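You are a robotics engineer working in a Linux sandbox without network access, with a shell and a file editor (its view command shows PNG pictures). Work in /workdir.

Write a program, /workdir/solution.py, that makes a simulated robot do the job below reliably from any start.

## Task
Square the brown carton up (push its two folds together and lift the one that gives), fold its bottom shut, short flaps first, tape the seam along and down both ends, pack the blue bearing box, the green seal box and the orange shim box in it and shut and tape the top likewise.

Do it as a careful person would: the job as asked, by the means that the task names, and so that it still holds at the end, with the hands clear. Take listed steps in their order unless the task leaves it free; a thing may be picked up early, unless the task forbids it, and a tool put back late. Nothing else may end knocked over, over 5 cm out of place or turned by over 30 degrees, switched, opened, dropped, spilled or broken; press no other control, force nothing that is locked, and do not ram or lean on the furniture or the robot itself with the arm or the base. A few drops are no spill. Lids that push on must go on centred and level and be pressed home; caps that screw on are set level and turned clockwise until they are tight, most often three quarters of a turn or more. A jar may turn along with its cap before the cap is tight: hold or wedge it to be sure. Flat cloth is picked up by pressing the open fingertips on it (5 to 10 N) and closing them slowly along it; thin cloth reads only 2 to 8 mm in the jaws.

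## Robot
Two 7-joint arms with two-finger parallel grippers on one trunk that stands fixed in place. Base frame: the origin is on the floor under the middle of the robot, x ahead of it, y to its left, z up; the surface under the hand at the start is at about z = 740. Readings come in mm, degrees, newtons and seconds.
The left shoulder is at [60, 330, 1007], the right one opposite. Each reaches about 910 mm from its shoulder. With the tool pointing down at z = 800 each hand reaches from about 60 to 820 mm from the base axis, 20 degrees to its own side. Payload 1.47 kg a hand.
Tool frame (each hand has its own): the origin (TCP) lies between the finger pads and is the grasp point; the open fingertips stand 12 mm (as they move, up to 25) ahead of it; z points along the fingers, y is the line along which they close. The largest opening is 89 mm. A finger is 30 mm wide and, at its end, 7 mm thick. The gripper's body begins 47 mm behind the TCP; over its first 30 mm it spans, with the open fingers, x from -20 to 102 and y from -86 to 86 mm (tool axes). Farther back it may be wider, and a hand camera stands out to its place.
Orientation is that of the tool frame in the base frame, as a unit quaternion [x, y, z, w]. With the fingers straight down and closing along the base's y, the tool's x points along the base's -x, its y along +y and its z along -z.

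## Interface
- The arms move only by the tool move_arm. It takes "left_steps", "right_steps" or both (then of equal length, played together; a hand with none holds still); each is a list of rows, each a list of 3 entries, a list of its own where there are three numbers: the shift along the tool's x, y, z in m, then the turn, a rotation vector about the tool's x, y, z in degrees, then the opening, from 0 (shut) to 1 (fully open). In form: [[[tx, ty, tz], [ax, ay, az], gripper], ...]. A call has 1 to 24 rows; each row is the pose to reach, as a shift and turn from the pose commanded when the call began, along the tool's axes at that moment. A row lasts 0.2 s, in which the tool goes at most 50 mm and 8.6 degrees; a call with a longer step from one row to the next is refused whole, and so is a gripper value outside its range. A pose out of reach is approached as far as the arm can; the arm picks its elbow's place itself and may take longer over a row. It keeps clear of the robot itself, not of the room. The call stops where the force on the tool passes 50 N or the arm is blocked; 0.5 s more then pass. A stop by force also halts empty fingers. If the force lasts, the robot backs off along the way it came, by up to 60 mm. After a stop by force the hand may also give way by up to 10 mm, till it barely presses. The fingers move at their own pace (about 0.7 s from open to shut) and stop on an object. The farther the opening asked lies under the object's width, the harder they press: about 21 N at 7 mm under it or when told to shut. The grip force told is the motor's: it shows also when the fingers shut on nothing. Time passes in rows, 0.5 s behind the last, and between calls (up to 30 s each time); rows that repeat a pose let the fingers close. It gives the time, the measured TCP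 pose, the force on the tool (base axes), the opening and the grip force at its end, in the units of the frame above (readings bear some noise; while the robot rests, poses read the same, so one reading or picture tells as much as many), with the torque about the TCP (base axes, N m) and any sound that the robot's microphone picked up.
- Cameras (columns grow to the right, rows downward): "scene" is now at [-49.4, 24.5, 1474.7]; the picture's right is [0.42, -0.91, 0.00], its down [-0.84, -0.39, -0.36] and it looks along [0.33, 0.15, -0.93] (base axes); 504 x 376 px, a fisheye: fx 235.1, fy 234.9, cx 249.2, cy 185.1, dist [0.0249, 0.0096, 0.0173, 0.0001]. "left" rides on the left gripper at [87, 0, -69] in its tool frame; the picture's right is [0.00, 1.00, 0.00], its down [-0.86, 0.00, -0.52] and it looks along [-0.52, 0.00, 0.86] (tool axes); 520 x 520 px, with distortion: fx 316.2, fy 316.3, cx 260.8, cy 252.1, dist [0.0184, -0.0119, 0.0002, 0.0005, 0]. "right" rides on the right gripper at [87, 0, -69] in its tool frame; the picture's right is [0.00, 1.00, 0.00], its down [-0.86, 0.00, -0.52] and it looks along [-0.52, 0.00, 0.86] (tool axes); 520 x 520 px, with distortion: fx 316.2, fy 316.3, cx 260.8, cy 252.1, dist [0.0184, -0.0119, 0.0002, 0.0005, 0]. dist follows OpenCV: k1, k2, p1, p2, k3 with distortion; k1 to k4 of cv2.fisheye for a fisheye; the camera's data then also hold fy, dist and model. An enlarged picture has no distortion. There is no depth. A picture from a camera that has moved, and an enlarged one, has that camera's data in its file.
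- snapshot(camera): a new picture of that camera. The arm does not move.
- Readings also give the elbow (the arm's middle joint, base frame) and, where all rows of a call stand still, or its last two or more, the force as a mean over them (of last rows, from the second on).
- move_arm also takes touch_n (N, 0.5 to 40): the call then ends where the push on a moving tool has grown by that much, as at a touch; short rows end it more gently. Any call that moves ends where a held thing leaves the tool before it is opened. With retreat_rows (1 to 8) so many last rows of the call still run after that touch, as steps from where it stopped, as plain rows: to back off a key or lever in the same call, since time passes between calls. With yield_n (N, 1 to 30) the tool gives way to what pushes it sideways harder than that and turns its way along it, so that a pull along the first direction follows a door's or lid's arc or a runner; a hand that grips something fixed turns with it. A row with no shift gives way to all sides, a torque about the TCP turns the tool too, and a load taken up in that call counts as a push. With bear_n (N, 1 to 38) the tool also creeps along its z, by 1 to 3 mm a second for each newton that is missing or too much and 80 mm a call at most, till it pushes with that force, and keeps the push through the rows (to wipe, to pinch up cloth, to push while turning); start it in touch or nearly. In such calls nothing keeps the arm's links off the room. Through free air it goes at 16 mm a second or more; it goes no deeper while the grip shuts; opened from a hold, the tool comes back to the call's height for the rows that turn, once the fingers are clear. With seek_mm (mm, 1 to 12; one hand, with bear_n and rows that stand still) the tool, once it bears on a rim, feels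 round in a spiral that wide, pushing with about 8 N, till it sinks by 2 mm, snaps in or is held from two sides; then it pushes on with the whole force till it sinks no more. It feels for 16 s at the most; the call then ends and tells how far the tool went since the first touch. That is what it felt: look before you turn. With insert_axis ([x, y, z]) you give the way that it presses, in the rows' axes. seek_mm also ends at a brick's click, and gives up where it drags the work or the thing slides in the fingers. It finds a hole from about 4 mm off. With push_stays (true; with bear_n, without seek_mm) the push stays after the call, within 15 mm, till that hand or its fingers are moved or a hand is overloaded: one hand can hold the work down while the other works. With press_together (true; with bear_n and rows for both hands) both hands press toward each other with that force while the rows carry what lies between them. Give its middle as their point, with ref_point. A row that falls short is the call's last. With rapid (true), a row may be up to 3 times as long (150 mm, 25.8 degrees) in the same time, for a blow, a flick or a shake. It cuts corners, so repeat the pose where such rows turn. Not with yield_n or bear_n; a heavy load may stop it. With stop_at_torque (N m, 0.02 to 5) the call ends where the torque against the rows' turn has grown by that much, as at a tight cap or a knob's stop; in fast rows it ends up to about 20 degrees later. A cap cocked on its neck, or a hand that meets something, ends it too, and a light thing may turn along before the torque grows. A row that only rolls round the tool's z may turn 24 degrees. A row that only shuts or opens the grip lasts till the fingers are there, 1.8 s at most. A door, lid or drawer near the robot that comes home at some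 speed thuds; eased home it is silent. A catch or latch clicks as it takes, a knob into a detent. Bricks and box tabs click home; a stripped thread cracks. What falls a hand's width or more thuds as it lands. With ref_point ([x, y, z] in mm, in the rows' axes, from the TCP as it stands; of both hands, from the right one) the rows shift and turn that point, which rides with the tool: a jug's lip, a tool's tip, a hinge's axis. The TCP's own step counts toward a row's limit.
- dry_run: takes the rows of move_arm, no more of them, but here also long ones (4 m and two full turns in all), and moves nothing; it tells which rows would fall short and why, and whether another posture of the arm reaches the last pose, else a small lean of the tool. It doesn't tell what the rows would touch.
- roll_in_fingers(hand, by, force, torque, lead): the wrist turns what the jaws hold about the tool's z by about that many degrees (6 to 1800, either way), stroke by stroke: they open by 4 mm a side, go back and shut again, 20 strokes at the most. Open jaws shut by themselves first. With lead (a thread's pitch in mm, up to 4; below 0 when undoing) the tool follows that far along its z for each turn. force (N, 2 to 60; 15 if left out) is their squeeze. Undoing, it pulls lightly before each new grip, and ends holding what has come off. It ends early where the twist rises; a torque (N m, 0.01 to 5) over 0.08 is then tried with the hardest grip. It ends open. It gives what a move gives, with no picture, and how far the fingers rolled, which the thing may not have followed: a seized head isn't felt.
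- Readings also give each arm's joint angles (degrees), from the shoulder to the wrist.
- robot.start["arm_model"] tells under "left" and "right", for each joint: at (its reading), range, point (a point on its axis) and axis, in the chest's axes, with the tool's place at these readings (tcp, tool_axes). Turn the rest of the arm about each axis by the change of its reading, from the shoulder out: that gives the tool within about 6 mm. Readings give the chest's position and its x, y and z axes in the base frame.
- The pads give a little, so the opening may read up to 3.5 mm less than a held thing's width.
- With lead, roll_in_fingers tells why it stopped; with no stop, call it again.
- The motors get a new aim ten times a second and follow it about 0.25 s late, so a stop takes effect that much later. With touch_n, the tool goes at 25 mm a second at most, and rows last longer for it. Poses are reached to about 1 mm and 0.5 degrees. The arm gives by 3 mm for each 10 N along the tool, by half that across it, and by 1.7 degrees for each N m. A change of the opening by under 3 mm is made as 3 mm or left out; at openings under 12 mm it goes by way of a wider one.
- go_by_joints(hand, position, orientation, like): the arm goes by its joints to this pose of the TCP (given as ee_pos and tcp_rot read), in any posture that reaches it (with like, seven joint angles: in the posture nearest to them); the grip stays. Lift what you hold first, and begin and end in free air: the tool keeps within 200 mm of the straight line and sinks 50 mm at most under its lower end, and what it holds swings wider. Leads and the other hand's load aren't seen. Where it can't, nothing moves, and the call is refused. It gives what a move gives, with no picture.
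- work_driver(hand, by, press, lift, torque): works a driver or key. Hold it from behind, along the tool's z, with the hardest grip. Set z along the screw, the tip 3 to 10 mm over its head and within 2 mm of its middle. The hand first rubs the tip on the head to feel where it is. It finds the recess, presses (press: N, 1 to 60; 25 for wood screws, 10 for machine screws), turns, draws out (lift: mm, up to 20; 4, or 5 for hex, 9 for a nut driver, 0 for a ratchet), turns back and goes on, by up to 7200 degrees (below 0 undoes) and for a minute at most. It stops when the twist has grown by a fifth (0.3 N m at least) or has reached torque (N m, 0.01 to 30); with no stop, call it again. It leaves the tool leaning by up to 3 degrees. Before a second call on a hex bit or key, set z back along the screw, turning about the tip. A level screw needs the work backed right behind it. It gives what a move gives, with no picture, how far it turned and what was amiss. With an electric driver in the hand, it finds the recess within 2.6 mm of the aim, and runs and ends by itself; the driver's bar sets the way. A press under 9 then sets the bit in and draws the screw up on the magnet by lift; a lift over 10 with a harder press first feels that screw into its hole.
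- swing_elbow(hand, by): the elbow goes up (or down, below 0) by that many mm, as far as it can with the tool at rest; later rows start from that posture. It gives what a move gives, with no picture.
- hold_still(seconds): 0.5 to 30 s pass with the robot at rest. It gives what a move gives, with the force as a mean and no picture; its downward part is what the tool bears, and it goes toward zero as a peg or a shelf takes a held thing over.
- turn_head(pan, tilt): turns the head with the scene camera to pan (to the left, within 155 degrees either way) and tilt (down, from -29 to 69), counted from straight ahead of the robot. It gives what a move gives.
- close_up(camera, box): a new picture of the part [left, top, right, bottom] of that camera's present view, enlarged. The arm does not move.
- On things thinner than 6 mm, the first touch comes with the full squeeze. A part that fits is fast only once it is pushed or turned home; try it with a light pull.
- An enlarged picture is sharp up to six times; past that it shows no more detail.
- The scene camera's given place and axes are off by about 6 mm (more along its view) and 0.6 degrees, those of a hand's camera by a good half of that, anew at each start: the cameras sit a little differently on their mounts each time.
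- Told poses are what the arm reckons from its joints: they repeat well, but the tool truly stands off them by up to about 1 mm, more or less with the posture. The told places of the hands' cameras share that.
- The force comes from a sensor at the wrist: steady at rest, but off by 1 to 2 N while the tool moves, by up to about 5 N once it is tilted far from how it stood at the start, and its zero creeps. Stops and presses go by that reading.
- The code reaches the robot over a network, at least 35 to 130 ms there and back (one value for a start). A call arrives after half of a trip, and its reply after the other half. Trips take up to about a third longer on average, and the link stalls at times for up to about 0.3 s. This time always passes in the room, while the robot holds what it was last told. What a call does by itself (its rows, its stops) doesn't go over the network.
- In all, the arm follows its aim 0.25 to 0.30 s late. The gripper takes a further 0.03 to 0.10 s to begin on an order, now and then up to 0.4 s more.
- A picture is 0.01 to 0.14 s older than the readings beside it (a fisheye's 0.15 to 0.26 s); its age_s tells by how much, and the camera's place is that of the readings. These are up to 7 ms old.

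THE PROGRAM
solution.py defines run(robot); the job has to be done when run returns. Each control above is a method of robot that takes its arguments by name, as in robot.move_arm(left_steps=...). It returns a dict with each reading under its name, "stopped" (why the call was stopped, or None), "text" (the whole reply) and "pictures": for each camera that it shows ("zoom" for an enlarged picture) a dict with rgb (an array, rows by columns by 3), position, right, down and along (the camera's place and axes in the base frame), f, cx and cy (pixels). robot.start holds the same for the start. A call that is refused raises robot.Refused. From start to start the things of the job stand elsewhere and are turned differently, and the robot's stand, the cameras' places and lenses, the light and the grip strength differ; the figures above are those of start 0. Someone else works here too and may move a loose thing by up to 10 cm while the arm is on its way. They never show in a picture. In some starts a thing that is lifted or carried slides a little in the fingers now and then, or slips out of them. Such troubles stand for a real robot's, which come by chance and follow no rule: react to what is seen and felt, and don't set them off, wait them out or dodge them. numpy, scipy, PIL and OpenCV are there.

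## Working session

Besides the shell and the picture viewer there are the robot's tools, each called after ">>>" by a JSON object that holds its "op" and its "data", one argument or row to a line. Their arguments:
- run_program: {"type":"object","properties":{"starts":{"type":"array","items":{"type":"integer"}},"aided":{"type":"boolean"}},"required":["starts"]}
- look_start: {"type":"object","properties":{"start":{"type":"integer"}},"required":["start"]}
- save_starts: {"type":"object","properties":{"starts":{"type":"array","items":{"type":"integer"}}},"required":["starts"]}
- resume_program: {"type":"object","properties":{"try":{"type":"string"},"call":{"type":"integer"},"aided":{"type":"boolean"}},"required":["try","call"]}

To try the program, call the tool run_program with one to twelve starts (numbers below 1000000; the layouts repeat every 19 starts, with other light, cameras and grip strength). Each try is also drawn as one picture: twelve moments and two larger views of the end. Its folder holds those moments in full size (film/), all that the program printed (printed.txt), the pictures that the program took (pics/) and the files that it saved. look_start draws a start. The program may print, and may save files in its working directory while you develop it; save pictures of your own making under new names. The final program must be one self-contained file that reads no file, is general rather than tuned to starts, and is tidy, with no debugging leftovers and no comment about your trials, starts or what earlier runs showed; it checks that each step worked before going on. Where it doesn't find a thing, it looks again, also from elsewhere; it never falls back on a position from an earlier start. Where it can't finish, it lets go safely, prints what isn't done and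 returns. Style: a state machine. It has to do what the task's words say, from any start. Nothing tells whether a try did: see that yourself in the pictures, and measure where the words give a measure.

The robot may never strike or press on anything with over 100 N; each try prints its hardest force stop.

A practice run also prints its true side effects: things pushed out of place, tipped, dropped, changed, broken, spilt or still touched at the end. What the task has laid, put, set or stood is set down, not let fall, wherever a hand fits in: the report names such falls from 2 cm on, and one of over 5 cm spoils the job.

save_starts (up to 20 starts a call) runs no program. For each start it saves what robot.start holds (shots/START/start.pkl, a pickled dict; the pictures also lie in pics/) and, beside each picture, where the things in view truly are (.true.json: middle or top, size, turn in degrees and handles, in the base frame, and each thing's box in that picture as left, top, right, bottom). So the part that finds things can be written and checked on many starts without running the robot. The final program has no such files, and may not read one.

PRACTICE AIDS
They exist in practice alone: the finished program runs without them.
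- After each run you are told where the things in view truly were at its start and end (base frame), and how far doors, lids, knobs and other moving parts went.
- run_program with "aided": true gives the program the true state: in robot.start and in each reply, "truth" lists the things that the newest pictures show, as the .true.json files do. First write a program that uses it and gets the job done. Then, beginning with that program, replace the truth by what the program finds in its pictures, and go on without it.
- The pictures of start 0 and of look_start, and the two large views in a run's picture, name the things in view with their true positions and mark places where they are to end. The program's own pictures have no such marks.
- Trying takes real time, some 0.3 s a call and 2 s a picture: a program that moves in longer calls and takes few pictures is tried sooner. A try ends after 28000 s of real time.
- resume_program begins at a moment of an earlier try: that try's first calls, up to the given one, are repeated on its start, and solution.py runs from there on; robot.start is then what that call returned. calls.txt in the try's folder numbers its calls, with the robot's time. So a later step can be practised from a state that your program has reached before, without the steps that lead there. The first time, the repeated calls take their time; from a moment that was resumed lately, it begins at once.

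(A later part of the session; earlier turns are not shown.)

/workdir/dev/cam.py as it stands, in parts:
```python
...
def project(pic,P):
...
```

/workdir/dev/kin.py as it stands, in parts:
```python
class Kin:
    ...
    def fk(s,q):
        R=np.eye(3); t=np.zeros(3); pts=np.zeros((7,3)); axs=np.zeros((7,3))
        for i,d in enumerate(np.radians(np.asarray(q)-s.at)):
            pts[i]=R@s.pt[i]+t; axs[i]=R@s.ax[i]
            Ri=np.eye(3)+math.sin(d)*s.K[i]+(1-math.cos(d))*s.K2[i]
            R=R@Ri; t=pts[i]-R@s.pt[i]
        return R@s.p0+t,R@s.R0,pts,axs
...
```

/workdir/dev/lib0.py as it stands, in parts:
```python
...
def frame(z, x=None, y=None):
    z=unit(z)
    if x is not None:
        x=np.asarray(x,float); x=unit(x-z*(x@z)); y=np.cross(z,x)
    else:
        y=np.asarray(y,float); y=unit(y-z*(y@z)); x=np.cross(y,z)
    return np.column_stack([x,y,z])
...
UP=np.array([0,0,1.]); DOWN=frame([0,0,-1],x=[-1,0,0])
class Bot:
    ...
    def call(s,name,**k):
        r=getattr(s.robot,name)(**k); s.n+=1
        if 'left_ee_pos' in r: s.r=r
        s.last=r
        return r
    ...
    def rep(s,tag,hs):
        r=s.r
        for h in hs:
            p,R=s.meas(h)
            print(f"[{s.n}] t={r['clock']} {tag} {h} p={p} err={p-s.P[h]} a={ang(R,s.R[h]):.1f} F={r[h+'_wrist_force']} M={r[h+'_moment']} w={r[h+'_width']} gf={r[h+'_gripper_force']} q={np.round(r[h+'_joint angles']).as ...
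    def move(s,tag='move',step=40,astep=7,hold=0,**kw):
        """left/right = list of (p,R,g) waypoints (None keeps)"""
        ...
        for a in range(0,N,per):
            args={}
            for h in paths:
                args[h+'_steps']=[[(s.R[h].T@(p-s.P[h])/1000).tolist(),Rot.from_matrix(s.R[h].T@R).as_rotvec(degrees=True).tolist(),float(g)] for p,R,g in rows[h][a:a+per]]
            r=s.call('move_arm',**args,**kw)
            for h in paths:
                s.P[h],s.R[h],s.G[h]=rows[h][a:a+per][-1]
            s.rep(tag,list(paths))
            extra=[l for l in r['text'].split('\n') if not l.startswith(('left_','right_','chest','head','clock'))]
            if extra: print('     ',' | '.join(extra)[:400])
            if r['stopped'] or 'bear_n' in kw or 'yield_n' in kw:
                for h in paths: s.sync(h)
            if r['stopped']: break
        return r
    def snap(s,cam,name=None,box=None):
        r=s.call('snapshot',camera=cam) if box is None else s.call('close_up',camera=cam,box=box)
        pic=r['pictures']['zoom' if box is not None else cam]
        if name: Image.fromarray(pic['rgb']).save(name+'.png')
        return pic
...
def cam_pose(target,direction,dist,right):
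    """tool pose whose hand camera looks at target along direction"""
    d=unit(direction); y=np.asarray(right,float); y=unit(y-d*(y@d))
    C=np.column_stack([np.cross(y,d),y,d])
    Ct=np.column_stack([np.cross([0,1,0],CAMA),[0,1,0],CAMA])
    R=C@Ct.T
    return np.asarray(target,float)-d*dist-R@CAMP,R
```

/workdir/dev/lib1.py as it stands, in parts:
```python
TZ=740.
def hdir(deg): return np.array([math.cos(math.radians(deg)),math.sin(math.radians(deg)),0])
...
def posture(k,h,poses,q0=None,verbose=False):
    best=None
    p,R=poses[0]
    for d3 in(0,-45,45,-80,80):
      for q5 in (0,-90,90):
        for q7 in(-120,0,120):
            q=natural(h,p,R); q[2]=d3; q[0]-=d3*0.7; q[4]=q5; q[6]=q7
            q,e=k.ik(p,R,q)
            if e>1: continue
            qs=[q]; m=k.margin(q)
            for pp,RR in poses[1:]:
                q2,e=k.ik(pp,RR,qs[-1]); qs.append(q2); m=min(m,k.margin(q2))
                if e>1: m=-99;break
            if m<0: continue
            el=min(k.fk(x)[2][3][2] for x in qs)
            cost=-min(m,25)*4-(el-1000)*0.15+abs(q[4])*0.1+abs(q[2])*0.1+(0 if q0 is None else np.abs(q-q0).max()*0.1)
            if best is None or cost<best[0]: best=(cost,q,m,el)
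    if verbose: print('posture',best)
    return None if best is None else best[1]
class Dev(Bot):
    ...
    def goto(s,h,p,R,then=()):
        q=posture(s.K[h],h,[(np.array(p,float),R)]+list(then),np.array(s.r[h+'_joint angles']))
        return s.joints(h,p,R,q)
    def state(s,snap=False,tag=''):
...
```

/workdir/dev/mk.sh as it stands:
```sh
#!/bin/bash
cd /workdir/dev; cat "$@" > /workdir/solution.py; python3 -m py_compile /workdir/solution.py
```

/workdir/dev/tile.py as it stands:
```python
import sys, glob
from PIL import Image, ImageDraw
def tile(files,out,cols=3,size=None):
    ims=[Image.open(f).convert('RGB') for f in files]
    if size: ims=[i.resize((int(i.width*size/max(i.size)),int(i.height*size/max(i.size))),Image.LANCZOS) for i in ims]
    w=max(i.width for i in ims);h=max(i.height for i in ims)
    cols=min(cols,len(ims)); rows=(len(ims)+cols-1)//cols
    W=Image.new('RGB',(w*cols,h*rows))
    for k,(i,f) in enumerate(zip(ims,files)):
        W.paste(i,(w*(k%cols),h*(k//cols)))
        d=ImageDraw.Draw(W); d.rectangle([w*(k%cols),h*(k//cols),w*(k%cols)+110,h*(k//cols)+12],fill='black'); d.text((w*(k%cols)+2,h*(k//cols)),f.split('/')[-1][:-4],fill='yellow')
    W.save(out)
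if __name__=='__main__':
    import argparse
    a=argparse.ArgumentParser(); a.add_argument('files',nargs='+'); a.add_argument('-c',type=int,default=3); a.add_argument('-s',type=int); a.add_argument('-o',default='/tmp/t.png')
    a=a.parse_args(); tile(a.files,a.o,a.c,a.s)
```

View /tmp/t.png

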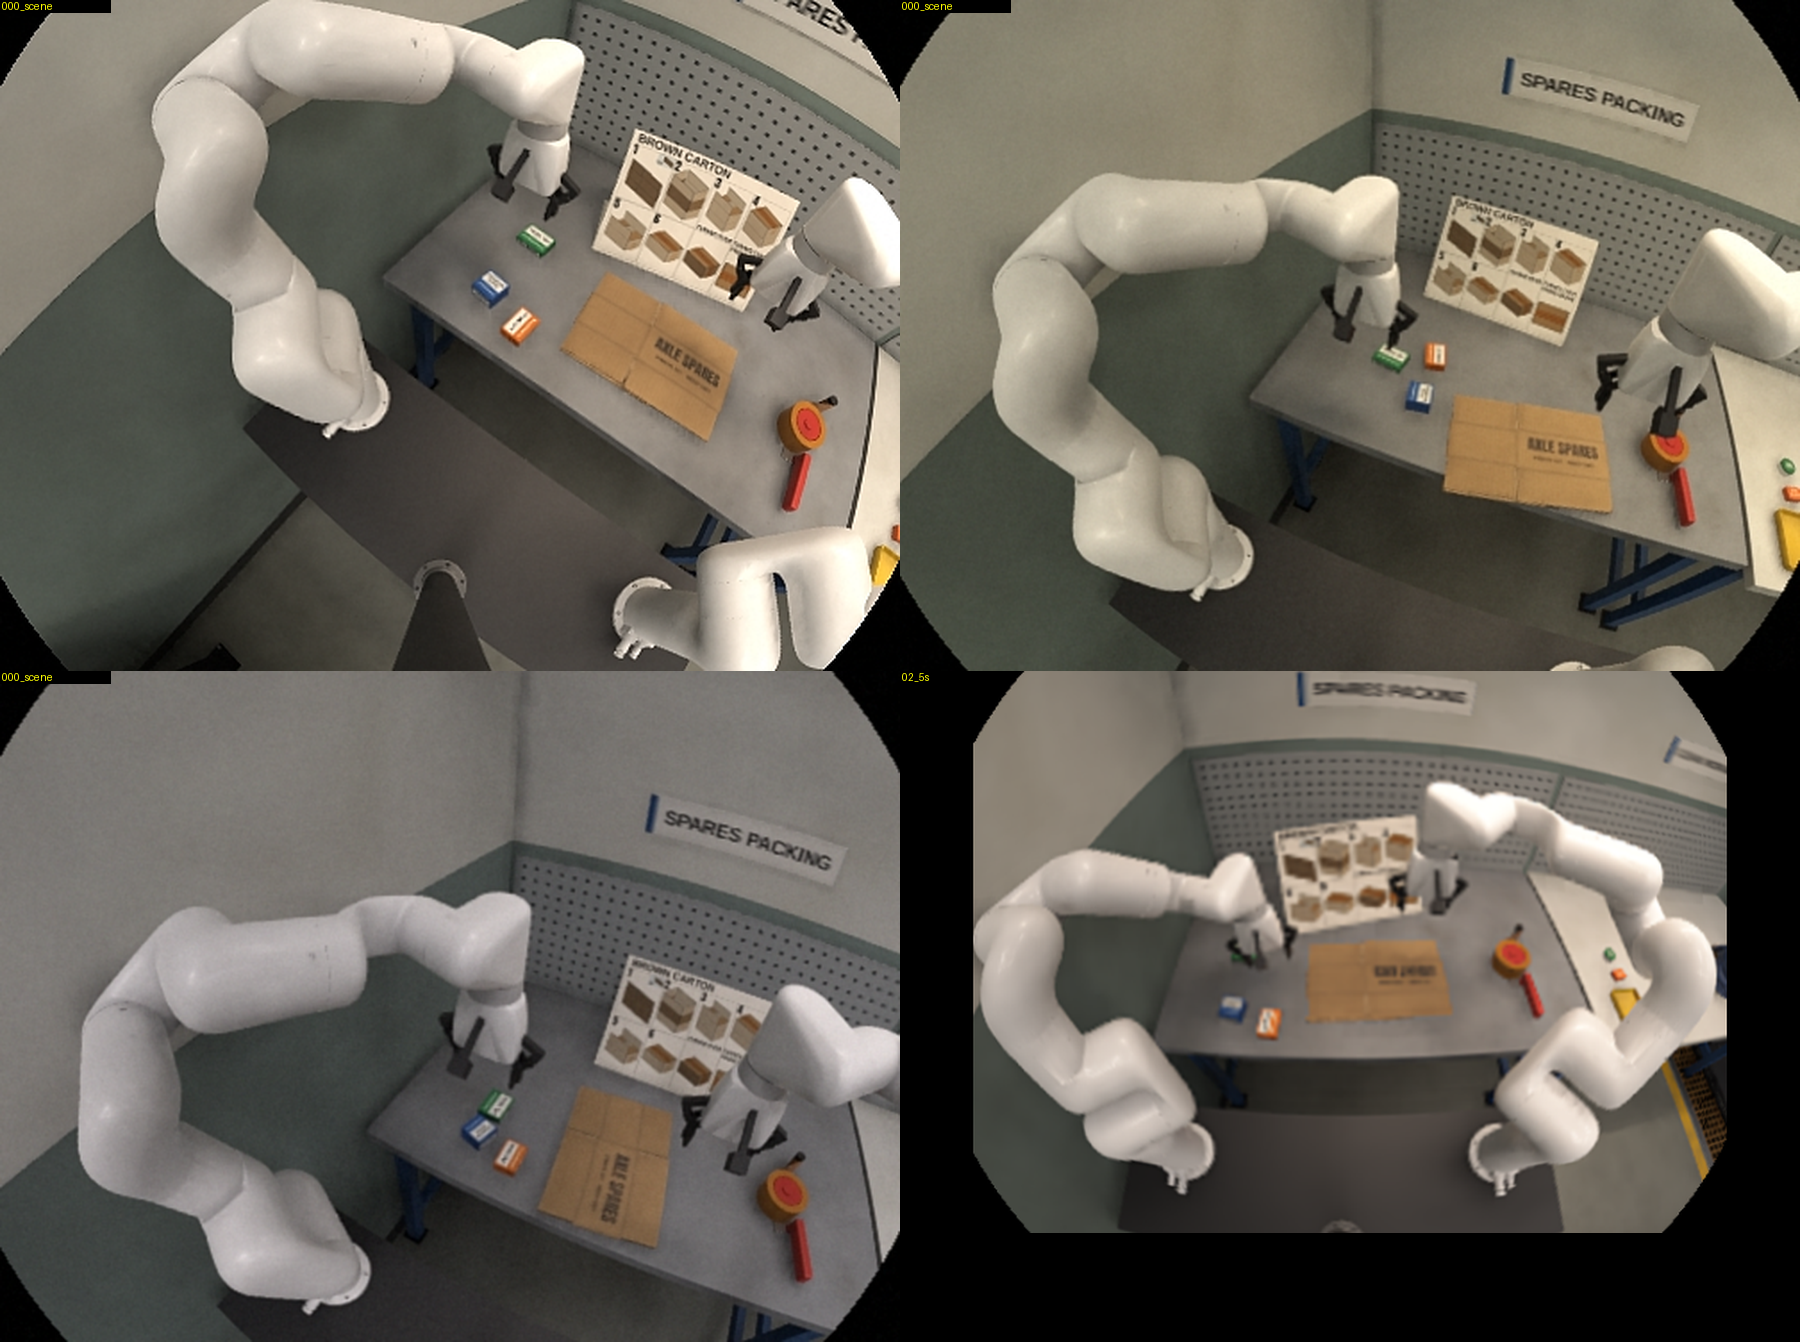

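```bash
cd /workdir/dev; python3 - <<'EOF'
s=open('lib1.py').read()
s=s.replace("""            cost=-min(m,25)*4-(el-1000)*0.15+abs(q[4])*0.1+abs(q[2])*0.1+""","""            wy=max(k.fk(x)[2][3][1] for x in qs) if h=='left' else 0
            cost=-min(m,15)*4-(el-1000)*0.15+max(0,wy-320)*3+abs(q[4])*0.1+abs(q[2])*0.3+""")
s=s.replace("for d3 in(0,-45,45,-80,80)","for d3 in(0,-25,25,-55,55)")
open('lib1.py','w').write(s)
s=open('lib0.py').read()
s=s.replace("""if not l.startswith(('left_','right_','chest','head','clock'))]""","""if not l.startswith(('left_','right_','chest','head','clock','left joints','right joints','hardest press','stops so far','stopped'))]""")
s=s.replace("""{r['stopped'] or ''}")""","""{(r['stopped'] or '').split(';')[0]}")""")
s=s.replace("""p={p} err={p-s.P[h]}""","""p={p} e={np.round(p-s.P[h],1)}""")
open('lib0.py','w').write(s)
EOF
cat > e2.py <<'EOF'
def run(robot):
    b=Dev(robot)
    b.call('turn_head',pan=0,tilt=50)
    c=np.array([520,-17,TZ]); u=hdir(-88); v=np.cross(UP,u)
    RL=frame(u*math.sin(math.radians(35))-UP*math.cos(math.radians(35)),x=-v)
    RR=frame(-u*math.sin(math.radians(25))-UP*math.cos(math.radians(25)),x=-v)
    fl=c-u*110; fr=c+u*260
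    TIP=25
    pl=fl-u*14+UP*8-RL[:,2]*TIP; pr=fr+u*14+UP*6-RR[:,2]*TIP
    b.goto('left',pl+UP*120,RL,[(pl,RL)])
    b.goto('right',pr+UP*120,RR,[(pr,RR),(pr-u*200+UP*140,RR)])
    b.move(left=[(None,None,0)],right=[(None,None,0)],hold=3)
    b.move(left=[(pl+UP*25,)],right=[(pr+UP*25,)])
    b.move('touchL',left=[(pl-UP*15,)],touch_n=3,step=5)
    b.move('touchR',right=[(pr-UP*15,)],touch_n=3,step=5)
    b.state(True)
    b.move(left=[(b.P['left']+UP*2,)],right=[(b.P['right']+UP*2,)])
    for i in range(10):
        b.move(left=[(b.P['left']+u*2,)],right=[(b.P['right']-u*2,)],hold=1)
        if abs(b.r['right_wrist_force'][1])>8: break
    b.state()
    p0=b.P['right'].copy()
    for th in [6,10,15,20,30,40,50,60,70,80,90]:
        t=math.radians(th); t0=math.radians(2)
        p=p0+u*147*(math.cos(t)-math.cos(t0))+UP*147*(math.sin(t)-math.sin(t0))
        b.move(f'arc{th}',right=[(p,)],step=8)
        b.state()
        if th in(15,50,90): b.snap('scene',box=[180,130,360,260])
    b.move(right=[(b.P['right']+u*40,)],step=8)
    b.state()
    b.call('hold_still',seconds=3)
    b.state()
    b.snap('scene',box=[180,130,360,260])
EOF
./mk.sh lib0.py kin.py model.py lib1.py e2.py; cat > last.sh <<'EOF'
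#!/bin/bash
d=$(ls -d /workdir/runs/* | tail -1); echo $d; cut -c1-${1:-230} $d/printed.txt
f=$(ls $d/pics/*.png | grep -v 000_ | grep -v _scene); [ -n "$f" ] && python3 /workdir/dev/tile.py $f -c ${2:-3}
EOF
chmod +x last.sh
```

```text
(no output)
```

>>> {"op": "run_program", "data": {
  "starts": [14],
  "aided": true
}}

```text
start 14: the program ran to its end; ended at 51 s after 35 calls; force stops 1, the hardest at 53 N; side effects: sp carton back is still touched; sp carton left is still touched; picture: runs/005_start14/film.png
truly, at the start (base frame, mm): brown carton middle [520.0, -17.0, 742.0], turned -88.0 degrees; blue bearing box middle [411.0, 273.0, 758.0], turned 81.0 degrees; brown carton inside top [478.0, -19.0, 818.0], turned -88.0 degrees; green seal box middle [598.0, 271.0, 750.0], turned 84.0 degrees; orange shim box middle [378.0, 175.0, 752.0], turned 175.0 degrees; brown carton back wall middle [526.0, -167.0, 751.0], turned to 178.0 degrees (shut 90.0, open 0.0); brown carton back top flap middle [612.0, -164.0, 751.0], turned to 0.0 degrees (shut 90.0, open 0.0); brown carton back bottom flap middle [440.0, -171.0, 751.0], turned to 0.0 degrees (shut 90.0, open 0.0); brown carton front top flap middle [606.0, -14.0, 742.0], turned to 0.0 degrees (shut 90.0, open 0.0); brown carton left wall middle [518.0, 18.0, 748.0], turned to 2.0 degrees (shut 90.0, open 0.0); brown carton front bottom flap middle [433.0, -21.0, 742.0], turned to 0.0 degrees (shut 90.0, open 0.0); brown carton left top flap middle [601.0, 21.0, 748.0], turned to 0.0 degrees (shut 90.0, open 0.0); brown carton left bottom flap middle [436.0, 14.0, 748.0], turned to 0.0 degrees (shut 90.0, open 0.0); carton leaflet middle [822.0, -24.0, 873.0], turned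 -75.0 degrees; red tape gun middle [534.0, -492.0, 769.0], turned 1.0 degrees
truly, at the end (base frame, mm): brown carton middle [528.0, 64.0, 783.0], turned -90.0 degrees; blue bearing box middle [411.0, 273.0, 758.0], turned 81.0 degrees; brown carton inside top [486.0, 93.0, 854.0], turned -90.0 degrees; green seal box middle [598.0, 271.0, 750.0], turned 84.0 degrees; orange shim box middle [374.0, 192.0, 752.0], turned -165.0 degrees; brown carton left wall middle [528.0, 99.0, 776.0], turned to 2.0 degrees (shut 90.0, open 0.0); brown carton left top flap middle [611.0, 99.0, 776.0], turned to 0.0 degrees (shut 90.0, open 0.0); brown carton right wall middle [527.0, -106.0, 855.0], turned to 2.0 degrees (shut 90.0, open 0.0); brown carton left bottom flap middle [446.0, 99.0, 776.0], turned to 0.0 degrees (shut 90.0, open 0.0); brown carton front top flap middle [614.0, 64.0, 783.0], turned to 0.0 degrees (shut 90.0, open 0.0); brown carton front bottom flap middle [442.0, 65.0, 783.0], turned to 0.0 degrees (shut 90.0, open 0.0); brown carton right bottom flap middle [445.0, -106.0, 855.0], turned to -0.0 degrees (shut 90.0, open 0.0); brown carton right top flap middle [610.0, -106.0, 855.0], turned to -0.0 degrees (shut 90.0, open 0.0); brown carton back wall middle [528.0, -71.0, 848.0], turned to 178.0 degrees (shut 90.0, open 0.0); brown carton back bottom flap middle [441.0, -71.0, 848.0], turned to 0.0 degrees (shut 90.0, open 0.0); brown carton back top flap middle [614.0, -71.0, 848.0], turned to 0.0 degrees (shut 90.0, open 0.0)
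truly, parts that move: brown carton back wall turns from 90 (shut) to 0 (open) degrees: 178 at the start, 177.9 to 178 on the way, 178 at the end; brown carton back top flap turns from 90 (shut) to 0 (open) degrees: 0 at the start, 0 to 0 on the way, 0 at the end; brown carton back bottom flap turns from 90 (shut) to 0 (open) degrees: 0 at the start, 0 to 0 on the way, 0 at the end; brown carton front top flap turns from 90 (shut) to 0 (open) degrees: 0 at the start, 0 to 0 on the way, 0 at the end; brown carton left wall turns from 90 (shut) to 0 (open) degrees: 2 at the start, 2 to 2.1 on the way, 2 at the end; brown carton front bottom flap turns from 90 (shut) to 0 (open) degrees: 0 at the start, 0 to 0 on the way, 0 at the end; brown carton left top flap turns from 90 (shut) to 0 (open) degrees: 0 at the start, 0 to 0 on the way, 0 at the end; brown carton left bottom flap turns from 90 (shut) to 0 (open) degrees: 0 at the start, 0 to 0 on the way, 0 at the end
.0, -6.0, 831.0]
[24] t=36.4 arc30 right p=[ 529.3 -275.3  836.8] e=[  1.4 -10.9   1.9] a=1.2 F=[1.2, -15.7, 2.7] M=[-0.27, 0.12, 0.01] w=0.0 gf=22.9 q=[-2, 40, -9, 89, -146, -61, -30] 
   STATE  bB=0 bT=0 bw=178 fB=0 fT=0 lB=0 lT=0 lw=2 rB=-0 ([522.0, -8.0, 762.0], -88.0, 11) [479.0, 5.0, 838.0]
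[25] t=37.8 arc40 right p=[ 529.7 -264.7  858.4] e=[  2.3 -15.    2.5] a=1.6 F=[1.2, -22.2, 5.5] M=[-0.33, 0.08, 0.02] w=0.0 gf=22.8 q=[0, 38, -10, 88, -146, -62, -27] 
   STATE  bB=0 bT=0 bw=178 fB=0 fT=0 lB=0 lT=0 lw=2 rB=-0 ([522.0, -2.0, 769.0], -88.0, 14) [480.0, 15.0, 843.0]
[26] t=39.2 arc50 right p=[ 529.3 -247.7  878. ] e=[  2.6 -16.1   4. ] a=1.6 F=[0.7, -23.9, 6.6] M=[-0.29, 0.04, 0.03] w=0.0 gf=22.5 q=[2, 36, -10, 88, -147, -64, -24] 
   STATE  bB=0 bT=0 bw=178 fB=0 fT=0 lB=0 lT=0 lw=2 rB=-0 ([523.0, 10.0, 775.0], -88.0, 18) [480.0, 32.0, 848.0]
[28] t=40.7 arc60 right p=[ 529.8 -233.6  895. ] e=[  3.8 -23.    6.3] a=2.2 F=[1.7, -32.6, 10.8] M=[-0.41, 0.11, 0.03] w=0.0 gf=22.1 q=[5, 34, -10, 86, -148, -65, -20] 
   STATE  bB=0 bT=0 bw=178 fB=0 fT=0 lB=0 lT=0 lw=2 rB=-0 ([524.0, 19.0, 780.0], -88.0, 21) [481.0, 45.0, 852.0]
[29] t=42.1 arc70 right p=[ 530.6 -217.3  908.9] e=[  5.4 -29.9   9.4] a=2.9 F=[2.1, -43.1, 15.7] M=[-0.56, 0.18, 0.11] w=0.0 gf=22.3 q=[8, 34, -11, 85, -148, -66, -16] 
   STATE  bB=0 bT=0 bw=178 fB=0 fT=0 lB=0 lT=0 lw=2 rB=-0 ([525.0, 31.0, 784.0], -88.0, 23) [482.0, 60.0, 855.0]
[30] t=43.0 arc80 right p=[ 532.2 -215.6  909.6] e=[  7.9 -52.9   3.5] a=3.3 F=[0.6, -2.1, -0.2] M=[-0.04, 0.08, 0.05] w=0.0 gf=0.5 q=[8, 34, -11, 84, -149, -66, -16] stopped in row 3 (right hand): the force on the tool passed its limit at 53 N (the readings are from after the stop)
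   STATE  bB=0 bT=0 bw=178 fB=0 fT=0 lB=0 lT=0 lw=2 rB=-0 ([526.0, 35.0, 783.0], -88.0, 22) [483.0, 62.0, 854.0]
[31] t=45.6 arc90 right p=[ 529.8 -166.3  917.4] e=[  6.4 -29.1   9. ] a=2.8 F=[1.2, -42.4, 14.4] M=[-0.68, 0.18, 0.1] w=4.8 gf=14.8 q=[16, 33, -13, 83, -150, -64, -6] 
   STATE  bB=0 bT=0 bw=178 fB=0 fT=0 lB=0 lT=0 lw=2 rB=-0 ([530.0, 76.0, 785.0], -89.0, 24) [488.0, 107.0, 856.0]
[33] t=47.9 move right p=[ 524.9 -183.   909.6] e=[ 0.1 -5.8  1.2] a=0.4 F=[0.4, -10.0, 0.5] M=[-0.23, 0.03, -0.04] w=2.4 gf=5.3 q=[13, 33, -12, 86, -148, -64, -12] 
   STATE  bB=0 bT=0 bw=178 fB=0 fT=0 lB=0 lT=0 lw=2 rB=-0 ([528.0, 65.0, 783.0], -90.0, 22) [486.0, 94.0, 854.0]
   STATE  bB=0 bT=0 bw=178 fB=0 fT=0 lB=0 lT=0 lw=2 rB=-0 ([528.0, 64.0, 783.0], -90.0, 22) [486.0, 93.0, 854.0]
```

```bash
/workdir/dev/last.sh 200 2
```

```text
/workdir/runs/005_start14
[2] t=8.9 joints left p=[515.  121.  888.6] e=[-0.2 -0.3  0.1] a=0.1 F=[-0.7, -0.7, -0.8] M=[0.01, -0.08, 0.06] w=88.8 gf=0.1 q=[19, 8, -5, 127, 50, 47, 160] 
[3] t=13.1 joints right p=[ 529.7 -301.7  888.9] e=[-0.2 -0.3  0.2] a=0.4 F=[0.4, 0.3, 0.2] M=[-0.06, 0.06, 0.01] w=88.8 gf=0.1 q=[-6, 37, -8, 84, -148, -69, -29] 
[4] t=15.4 move left p=[515.1 121.  888.5] e=[-0.1 -0.3  0. ] a=0.1 F=[-0.4, -0.3, -1.2] M=[-0.07, -0.05, 0.04] w=0.0 gf=22.1 q=[19, 8, -5, 127, 50, 47, 160] 
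[4] t=15.4 move right p=[ 529.6 -301.7  888.4] e=[-0.3 -0.3 -0.3] a=0.1 F=[0.1, 0.2, 0.1] M=[-0.03, 0.02, -0.01] w=0.0 gf=22.3 q=[-5, 37, -8, 84, -148, -69, -29] 
[5] t=16.7 move left p=[515.7 121.2 794.1] e=[ 0.5 -0.1  0.6] a=0.2 F=[-0.2, 0.0, -0.6] M=[-0.05, -0.04, 0.04] w=0.0 gf=22.8 q=[13, 20, 2, 127, 60, 39, 147] 
[5] t=16.7 move right p=[ 529.9 -301.6  794.2] e=[-0.  -0.2  0.5] a=0.2 F=[0.5, 0.1, 0.2] M=[-0.03, 0.09, -0.01] w=0.0 gf=22.5 q=[-7, 46, -7, 88, -145, -59, -36] 
[6] t=18.9 touchL left p=[515.  121.4 762.5] e=[-0.2  0.1  9. ] a=0.1 F=[-0.6, -0.3, -0.7] M=[-0.02, -0.08, 0.06] w=0.0 gf=23.1 q=[13, 25, 3, 126, 64, 36, 142] stopped in row 8 (left hand): the force 
[7] t=21.0 touchR right p=[ 529.2 -302.   764.5] e=[-0.7 -0.6 10.8] a=0.1 F=[-0.1, 0.1, 1.1] M=[-0.02, 0.02, -0.01] w=0.0 gf=22.3 q=[-8, 49, -6, 88, -144, -56, -38] stopped in row 8 (right hand): the 
   STATE  bB=0 bT=0 bw=178 fB=0 fT=0 lB=0 lT=0 lw=2 ([520.0, -17.0, 742.0], -88.0, 0) [478.0, -19.0, 818.0]
[9] t=21.8 move left p=[515.1 120.9 764.7] e=[ 0.1 -0.5  0.2] a=0.2 F=[-0.3, -0.1, -0.7] M=[-0.06, -0.05, 0.03] w=0.0 gf=22.6 q=[13, 24, 3, 126, 64, 36, 142] 
[9] t=21.8 move right p=[ 529.2 -302.   766.6] e=[0.  0.  0.1] a=0.1 F=[0.2, 0.3, 0.0] M=[-0.04, 0.03, -0.01] w=0.0 gf=22.7 q=[-8, 48, -6, 88, -144, -56, -38] 
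[10] t=22.9 move left p=[514.9 119.  764.7] e=[-0.2 -0.4  0.2] a=0.2 F=[-0.2, -0.2, -0.6] M=[-0.03, -0.03, 0.02] w=0.0 gf=22.4 q=[13, 24, 3, 126, 64, 36, 142] 
[10] t=22.9 move right p=[ 529.2 -299.9  766.7] e=[0.1 0.1 0.2] a=0.1 F=[0.2, 0.1, 0.5] M=[-0.05, 0.02, -0.01] w=0.0 gf=22.9 q=[-8, 48, -6, 88, -144, -56, -38] 
[11] t=23.9 move left p=[514.9 117.  764.6] e=[-0.2 -0.4  0.1] a=0.2 F=[-0.4, -0.5, -0.8] M=[0.0, -0.06, 0.03] w=0.0 gf=22.7 q=[13, 24, 3, 126, 64, 36, 142] 
[11] t=23.9 move right p=[ 529.1 -298.   766.8] e=[0.  0.  0.3] a=0.1 F=[0.2, 0.1, -0.2] M=[0.02, 0.03, -0.01] w=0.0 gf=22.4 q=[-7, 48, -6, 88, -144, -56, -38] 
[12] t=24.9 move left p=[515.  114.8 764.4] e=[-0.2 -0.6 -0.1] a=0.2 F=[-0.4, -0.3, -0.7] M=[-0.02, -0.06, 0.04] w=0.0 gf=22.3 q=[13, 25, 3, 126, 64, 36, 143] 
[12] t=24.9 move right p=[ 529.3 -295.9  766.8] e=[0.3 0.1 0.3] a=0.1 F=[0.2, -0.2, 0.0] M=[0.03, 0.03, -0.01] w=0.0 gf=22.8 q=[-7, 48, -6, 88, -144, -56, -37] 
[13] t=25.9 move left p=[515.  113.2 764.5] e=[-0.3 -0.2  0. ] a=0.2 F=[-0.3, -0.3, -0.7] M=[-0.02, -0.04, 0.02] w=0.0 gf=22.5 q=[14, 25, 3, 126, 64, 36, 143] 
[13] t=25.9 move right p=[ 529.3 -293.9  766.9] e=[0.4 0.1 0.4] a=0.1 F=[0.5, 0.1, 0.2] M=[-0.02, 0.08, 0.01] w=0.0 gf=22.9 q=[-7, 48, -6, 88, -144, -56, -37] 
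[14] t=26.9 move left p=[515.1 111.1 764.4] e=[-0.2 -0.3 -0.1] a=0.2 F=[-0.6, -0.2, -0.7] M=[-0.04, -0.07, 0.05] w=0.0 gf=22.8 q=[14, 25, 3, 126, 64, 36, 143] 
[14] t=26.9 move right p=[ 529.  -291.8  766.8] e=[0.1 0.2 0.3] a=0.1 F=[0.7, -0.1, -0.2] M=[0.02, 0.09, 0.01] w=0.0 gf=23.0 q=[-7, 48, -6, 88, -144, -56, -37] 
[15] t=27.9 move left p=[515.2 109.9 764.6] e=[-0.2  0.5  0.1] a=0.2 F=[-0.5, 1.3, -0.8] M=[0.01, -0.06, 0.04] w=0.0 gf=22.8 q=[14, 25, 3, 125, 64, 35, 143] 
[15] t=27.9 move right p=[ 529.1 -290.7  766.8] e=[ 0.3 -0.7  0.3] a=0.2 F=[0.3, -1.9, 0.0] M=[-0.03, 0.04, 0.0] w=0.0 gf=22.2 q=[-6, 48, -6, 89, -144, -56, -37] 
[16] t=28.9 move left p=[515.7 109.1 765.3] e=[0.2 1.7 0.8] a=0.2 F=[-0.3, 2.2, 0.4] M=[0.03, -0.01, 0.02] w=0.0 gf=22.5 q=[14, 25, 3, 125, 64, 35, 143] 
[16] t=28.9 move right p=[ 529.3 -290.2  766.8] e=[ 0.6 -2.2  0.3] a=0.2 F=[0.3, -3.5, -0.1] M=[-0.07, 0.05, 0.01] w=0.0 gf=22.6 q=[-6, 48, -6, 89, -144, -56, -37] 
[17] t=29.9 move left p=[516.2 109.1 765.3] e=[0.6 3.7 0.8] a=0.3 F=[-1.5, 4.9, 1.5] M=[0.06, -0.01, 0.01] w=0.0 gf=22.6 q=[14, 25, 3, 125, 64, 35, 144] 
[17] t=29.9 move right p=[ 529.6 -289.7  766.8] e=[ 1.  -3.7  0.3] a=0.5 F=[0.4, -5.7, -0.1] M=[-0.12, 0.07, 0.0] w=0.0 gf=22.7 q=[-6, 48, -6, 89, -144, -55, -36] 
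[18] t=30.9 move left p=[516.4 108.8 765.3] e=[0.8 5.4 0.8] a=0.5 F=[-1.3, 7.6, 1.7] M=[0.05, -0.01, 0.0] w=0.0 gf=22.6 q=[14, 25, 3, 125, 64, 35, 144] 
[18] t=30.9 move right p=[ 529.2 -289.4  766.8] e=[ 0.6 -5.4  0.3] a=0.7 F=[0.7, -8.1, 0.0] M=[-0.17, 0.04, -0.01] w=0.0 gf=22.7 q=[-6, 48, -7, 89, -144, -55, -36] 
   STATE  bB=0 bT=0 bw=178 fB=0 fT=0 lB=0 lT=0 lw=2 ([520.0, -16.0, 742.0], -88.0, 0) [478.0, -17.0, 818.0]
[19] t=31.9 arc6 right p=[ 529.2 -289.   777. ] e=[ 0.7 -5.7  0.3] a=0.7 F=[0.6, -8.8, -0.4] M=[-0.15, 0.05, -0.01] w=0.0 gf=22.6 q=[-6, 46, -7, 89, -144, -56, -36] 
   STATE  bB=0 bT=0 bw=178 fB=0 fT=0 lB=0 lT=0 lw=2 ([521.0, -15.0, 745.0], -88.0, 2) [478.0, -15.0, 821.0]
[20] t=32.9 arc10 right p=[ 529.2 -287.8  787.2] e=[ 0.7 -5.9  0.3] a=0.7 F=[0.8, -9.5, 0.1] M=[-0.15, 0.07, -0.02] w=0.0 gf=22.4 q=[-5, 45, -7, 89, -144, -57, -35] 
   STATE  bB=0 bT=0 bw=178 fB=0 fT=0 lB=0 lT=0 lw=2 ([521.0, -15.0, 748.0], -88.0, 3) [478.0, -12.0, 824.0]
[21] t=33.9 arc15 right p=[ 528.9 -286.2  800.5] e=[ 0.5 -7.1  1.1] a=0.9 F=[0.4, -10.9, 0.2] M=[-0.16, -0.05, -0.06] w=0.0 gf=23.0 q=[-4, 44, -8, 89, -145, -58, -34] 
   STATE  bB=0 bT=0 bw=178 fB=0 fT=0 lB=0 lT=0 lw=2 ([521.0, -15.0, 752.0], -88.0, 5) [478.0, -9.0, 828.0]
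[23] t=35.0 arc20 right p=[ 529.2 -284.2  812.7] e=[ 0.9 -9.   1.1] a=0.9 F=[0.6, -13.2, 1.3] M=[-0.23, 0.04, -0.01] w=0.0 gf=22.7 q=[-4, 42, -8, 89, -145, -59, -32] 
   STATE  bB=0 bT=0 bw=178 fB=0 fT=0 lB=0 lT=0 lw=2 rB=-0 ([521.0, -14.0, 755.0], -88.0, 7) [478.0, -6.0, 831.0]
[24] t=36.4 arc30 right p=[ 529.3 -275.3  836.8] e=[  1.4 -10.9   1.9] a=1.2 F=[1.2, -15.7, 2.7] M=[-0.27, 0.12, 0.01] w=0.0 gf=22.9 q=[-2, 40, -9, 89, -146, -61, -30] 
   STATE  bB=0 bT=0 bw=178 fB=0 fT=0 lB=0 lT=0 lw=2 rB=-0 ([522.0, -8.0, 762.0], -88.0, 11) [479.0, 5.0, 838.0]
[25] t=37.8 arc40 right p=[ 529.7 -264.7  858.4] e=[  2.3 -15.    2.5] a=1.6 F=[1.2, -22.2, 5.5] M=[-0.33, 0.08, 0.02] w=0.0 gf=22.8 q=[0, 38, -10, 88, -146, -62, -27] 
   STATE  bB=0 bT=0 bw=178 fB=0 fT=0 lB=0 lT=0 lw=2 rB=-0 ([522.0, -2.0, 769.0], -88.0, 14) [480.0, 15.0, 843.0]
[26] t=39.2 arc50 right p=[ 529.3 -247.7  878. ] e=[  2.6 -16.1   4. ] a=1.6 F=[0.7, -23.9, 6.6] M=[-0.29, 0.04, 0.03] w=0.0 gf=22.5 q=[2, 36, -10, 88, -147, -64, -24] 
   STATE  bB=0 bT=0 bw=178 fB=0 fT=0 lB=0 lT=0 lw=2 rB=-0 ([523.0, 10.0, 775.0], -88.0, 18) [480.0, 32.0, 848.0]
[28] t=40.7 arc60 right p=[ 529.8 -233.6  895. ] e=[  3.8 -23.    6.3] a=2.2 F=[1.7, -32.6, 10.8] M=[-0.41, 0.11, 0.03] w=0.0 gf=22.1 q=[5, 34, -10, 86, -148, -65, -20] 
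   STATE  bB=0 bT=0 bw=178 fB=0 fT=0 lB=0 lT=0 lw=2 rB=-0 ([524.0, 19.0, 780.0], -88.0, 21) [481.0, 45.0, 852.0]
[29] t=42.1 arc70 right p=[ 530.6 -217.3  908.9] e=[  5.4 -29.9   9.4] a=2.9 F=[2.1, -43.1, 15.7] M=[-0.56, 0.18, 0.11] w=0.0 gf=22.3 q=[8, 34, -11, 85, -148, -66, -16] 
   STATE  bB=0 bT=0 bw=178 fB=0 fT=0 lB=0 lT=0 lw=2 rB=-0 ([525.0, 31.0, 784.0], -88.0, 23) [482.0, 60.0, 855.0]
[30] t=43.0 arc80 right p=[ 532.2 -215.6  909.6] e=[  7.9 -52.9   3.5] a=3.3 F=[0.6, -2.1, -0.2] M=[-0.04, 0.08, 0.05] w=0.0 gf=0.5 q=[8, 34, -11, 84, -149, -66, -16] stopped in row 3 (right hand): th
   STATE  bB=0 bT=0 bw=178 fB=0 fT=0 lB=0 lT=0 lw=2 rB=-0 ([526.0, 35.0, 783.0], -88.0, 22) [483.0, 62.0, 854.0]
[31] t=45.6 arc90 right p=[ 529.8 -166.3  917.4] e=[  6.4 -29.1   9. ] a=2.8 F=[1.2, -42.4, 14.4] M=[-0.68, 0.18, 0.1] w=4.8 gf=14.8 q=[16, 33, -13, 83, -150, -64, -6] 
   STATE  bB=0 bT=0 bw=178 fB=0 fT=0 lB=0 lT=0 lw=2 rB=-0 ([530.0, 76.0, 785.0], -89.0, 24) [488.0, 107.0, 856.0]
[33] t=47.9 move right p=[ 524.9 -183.   909.6] e=[ 0.1 -5.8  1.2] a=0.4 F=[0.4, -10.0, 0.5] M=[-0.23, 0.03, -0.04] w=2.4 gf=5.3 q=[13, 33, -12, 86, -148, -64, -12] 
   STATE  bB=0 bT=0 bw=178 fB=0 fT=0 lB=0 lT=0 lw=2 rB=-0 ([528.0, 65.0, 783.0], -90.0, 22) [486.0, 94.0, 854.0]
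   STATE  bB=0 bT=0 bw=178 fB=0 fT=0 lB=0 lT=0 lw=2 rB=-0 ([528.0, 64.0, 783.0], -90.0, 22) [486.0, 93.0, 854.0]
```

View /tmp/t.png

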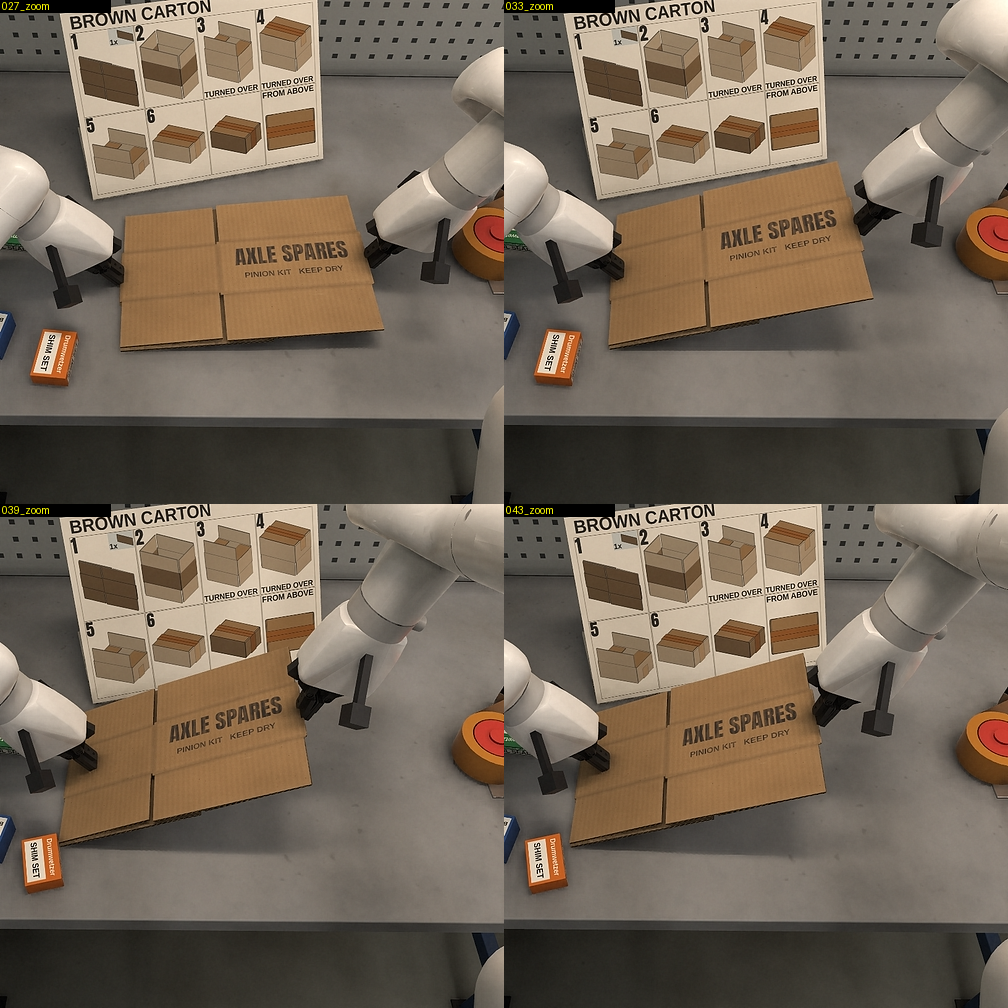

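```bash
cd /workdir/dev; python3 - <<'EOF'
s=open('lib1.py').read()
s=s.replace("+abs(q[4])*0.1+abs(q[2])*0.3+","+abs(q[4])*0.2+abs(q[2])*0.3+(40 if q[5]<0 else 0)+")
s+='''
    def look(s,h,target,direction,dist,right,half=43):
        p,R=cam_pose(target,direction,dist,right)
        s.move(**{h:[(s.P[h]+UP*max(0,960-s.P[h][2]),)]})
        s.goto(h,p+UP*100,R,[(p,R)])
        s.move(**{h:[(p,R)]})
        pic=s.snap(h); c=project(pic,target)[0]
        return s.snap(h,box=[int(c[0]-half),int(c[1]-half),int(c[0]+half),int(c[1]+half)])
'''
open('lib1.py','w').write(s)
s=open('lib0.py').read()
s=s.replace("""        r=s.r
        for h in hs:""","""        r=s.r
        if s.quiet and not r['stopped']: return
        for h in hs:""").replace("s.n=0","s.n=0; s.quiet=False")
s=s.replace("""M={r[h+'_moment']} w={r[h+'_width']} gf={r[h+'_gripper_force']} q={np.round(r[h+'_joint angles']).astype(int).tolist()} {(r['stopped'] or '').split(';')[0]}")""","""w={r[h+'_width']}"+(f" M={r[h+'_moment']} gf={r[h+'_gripper_force']} q={np.round(r[h+'_joint angles']).astype(int).tolist()}" if tag=='joints' or tag.endswith('!') else '')+' '+(r['stopped'] or '').split(';')[0].replace('the force on the tool changed by as much as was asked','touch').replace('stopped in ',''))""")
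open('lib0.py','w').write(s)
EOF
cat > e3.py <<'EOF'
def run(robot):
    b=Dev(robot); b.quiet=True
    b.call('turn_head',pan=0,tilt=50)
    c=np.array([520,-17,TZ]); u=hdir(-88); v=np.cross(UP,u)
    fl=c-u*110; fr=c+u*260
    b.look('right',fr-v*48+UP*8,v*0.5-u*0.5-UP*0.7,170,-u-v)
    b.look('right',fr-v*122+UP*8,v-UP*0.8,170,-u)
    b.move(right=[(np.array([450,-350,1000.]),)])
    b.look('left',fl-v*48+UP*4,v*0.5+u*0.5-UP*0.7,170,-u+v)
    b.look('left',fl-v*122+UP*4,v-UP*0.8,170,-u)
    b.move(left=[(np.array([450,250,1000.]),)])
    g=np.array([534,-492,769.]); gx=hdir(1); gy=np.cross(UP,gx)
    nose=g+gx*135-gy*45
    b.look('right',nose,gx*0.2-UP,170,gy,60)
    b.look('right',nose,gx*0.3-gy*0.8-UP,170,gy+gx,60)
    b.look('right',nose,-gy*1.0-UP*0.7,170,gx,70)
    b.look('right',nose,gx*0.3+gy*0.8-UP,170,gy-gx,70)
EOF
./mk.sh lib0.py kin.py cam.py model.py lib1.py e3.py; sed -i 's/grep -v _scene)/grep -v _scene | grep -E "${3:-png}")/' last.sh
```

```text
(no output)
```

>>> {"op": "run_program", "data": {
  "starts": [14]
}}

```text
start 14: the program crashed; ended at 39 s after 25 calls; force stops 0; side effects: none; picture: runs/006_start14/film.png
truly, at the start (base frame, mm): brown carton middle [520.0, -17.0, 742.0], turned -88.0 degrees; blue bearing box middle [411.0, 273.0, 758.0], turned 81.0 degrees; brown carton inside top [478.0, -19.0, 818.0], turned -88.0 degrees; green seal box middle [598.0, 271.0, 750.0], turned 84.0 degrees; orange shim box middle [378.0, 175.0, 752.0], turned 175.0 degrees; brown carton back wall middle [526.0, -167.0, 751.0], turned to 178.0 degrees (shut 90.0, open 0.0); brown carton back top flap middle [612.0, -164.0, 751.0], turned to 0.0 degrees (shut 90.0, open 0.0); brown carton back bottom flap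 middle [440.0, -171.0, 751.0], turned to 0.0 degrees (shut 90.0, open 0.0); brown carton front top flap middle [606.0, -14.0, 742.0], turned to 0.0 degrees (shut 90.0, open 0.0); brown carton left wall middle [518.0, 18.0, 748.0], turned to 2.0 degrees (shut 90.0, open 0.0); brown carton front bottom flap middle [433.0, -21.0, 742.0], turned to 0.0 degrees (shut 90.0, open 0.0); brown carton left top flap middle [601.0, 21.0, 748.0], turned to 0.0 degrees (shut 90.0, open 0.0); brown carton left bottom flap middle [436.0, 14.0, 748.0], turned to 0.0 degrees (shut 90.0, open 0.0); carton leaflet middle [822.0, -24.0, 873.0], turned -75.0 degrees; red tape gun middle [534.0, -492.0, 769.0], turned 1.0 degrees
truly, at the end (base frame, mm): brown carton middle [520.0, -17.0, 742.0], turned -88.0 degrees; blue bearing box middle [411.0, 273.0, 758.0], turned 81.0 degrees; brown carton inside top [478.0, -19.0, 818.0], turned -88.0 degrees; green seal box middle [598.0, 271.0, 750.0], turned 84.0 degrees; orange shim box middle [378.0, 175.0, 752.0], turned 175.0 degrees; red tape gun middle [534.0, -492.0, 769.0], turned 1.0 degrees; brown carton right bottom flap middle [445.0, -206.0, 744.0], turned to -0.0 degrees (shut 90.0, open 0.0); brown carton right wall middle [527.0, -202.0, 744.0], turned to 2.0 degrees (shut 90.0, open 0.0); brown carton back bottom flap middle [440.0, -171.0, 751.0], turned to 0.0 degrees (shut 90.0, open 0.0); brown carton back wall middle [526.0, -167.0, 751.0], turned to 178.0 degrees (shut 90.0, open 0.0); brown carton right top flap middle [610.0, -199.0, 744.0], turned to -0.0 degrees (shut 90.0, open 0.0); brown carton left bottom flap middle [436.0, 14.0, 748.0], turned to 0.0 degrees (shut 90.0, open 0.0); brown carton left wall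 middle [518.0, 18.0, 748.0], turned to 2.0 degrees (shut 90.0, open 0.0); brown carton back top flap middle [612.0, -164.0, 751.0], turned to 0.0 degrees (shut 90.0, open 0.0); brown carton left top flap middle [601.0, 21.0, 748.0], turned to 0.0 degrees (shut 90.0, open 0.0); brown carton front bottom flap middle [433.0, -21.0, 742.0], turned to 0.0 degrees (shut 90.0, open 0.0)
truly, parts that move: brown carton back wall turns from 90 (shut) to 0 (open) degrees: 178 at the start, 178 to 178 on the way, 178 at the end; brown carton back top flap turns from 90 (shut) to 0 (open) degrees: 0 at the start, 0 to 0 on the way, 0 at the end; brown carton back bottom flap turns from 90 (shut) to 0 (open) degrees: 0 at the start, 0 to 0 on the way, 0 at the end; brown carton front top flap turns from 90 (shut) to 0 (open) degrees: 0 at the start, 0 to 0 on the way, 0 at the end; brown carton left wall turns from 90 (shut) to 0 (open) degrees: 2 at the start, 2 to 2 on the way, 2 at the end; brown carton front bottom flap turns from 90 (shut) to 0 (open) degrees: 0 at the start, 0 to 0 on the way, 0 at the end; brown carton left top flap turns from 90 (shut) to 0 (open) degrees: 0 at the start, 0 to 0 on the way, 0 at the end; brown carton left bottom flap turns from 90 (shut) to 0 (open) degrees: 0 at the start, 0 to 0 on the way, 0 at the end
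Traceback (most recent call last):
  File "solution.py", line 224, in run
    b.look('right',nose,gx*0.2-UP,170,gy,60)
    ~~~~~~^^^^^^^^^^^^^^^^^^^^^^^^^^^^^^^^^^
  File "solution.py", line 207, in look
    s.goto(h,p+UP*100,R,[(p,R)])
    ~~~~~~^^^^^^^^^^^^^^^^^^^^^^
  File "solution.py", line 193, in goto
    return s.joints(h,p,R,q)
           ~~~~~~~~^^^^^^^^^
  File "solution.py", line 37, in joints
    r=s.call('go_by_joints',**k); s.P[h]=np.array(p,float); s.R[h]=R
  File "solution.py", line 30, in call
    r=getattr(s.robot,name)(**k); s.n+=1
Refused: it found no way there; nothing moved
```

```bash
/workdir/dev/last.sh 200 4 zoom >/dev/null
```

```text
(no output)
```

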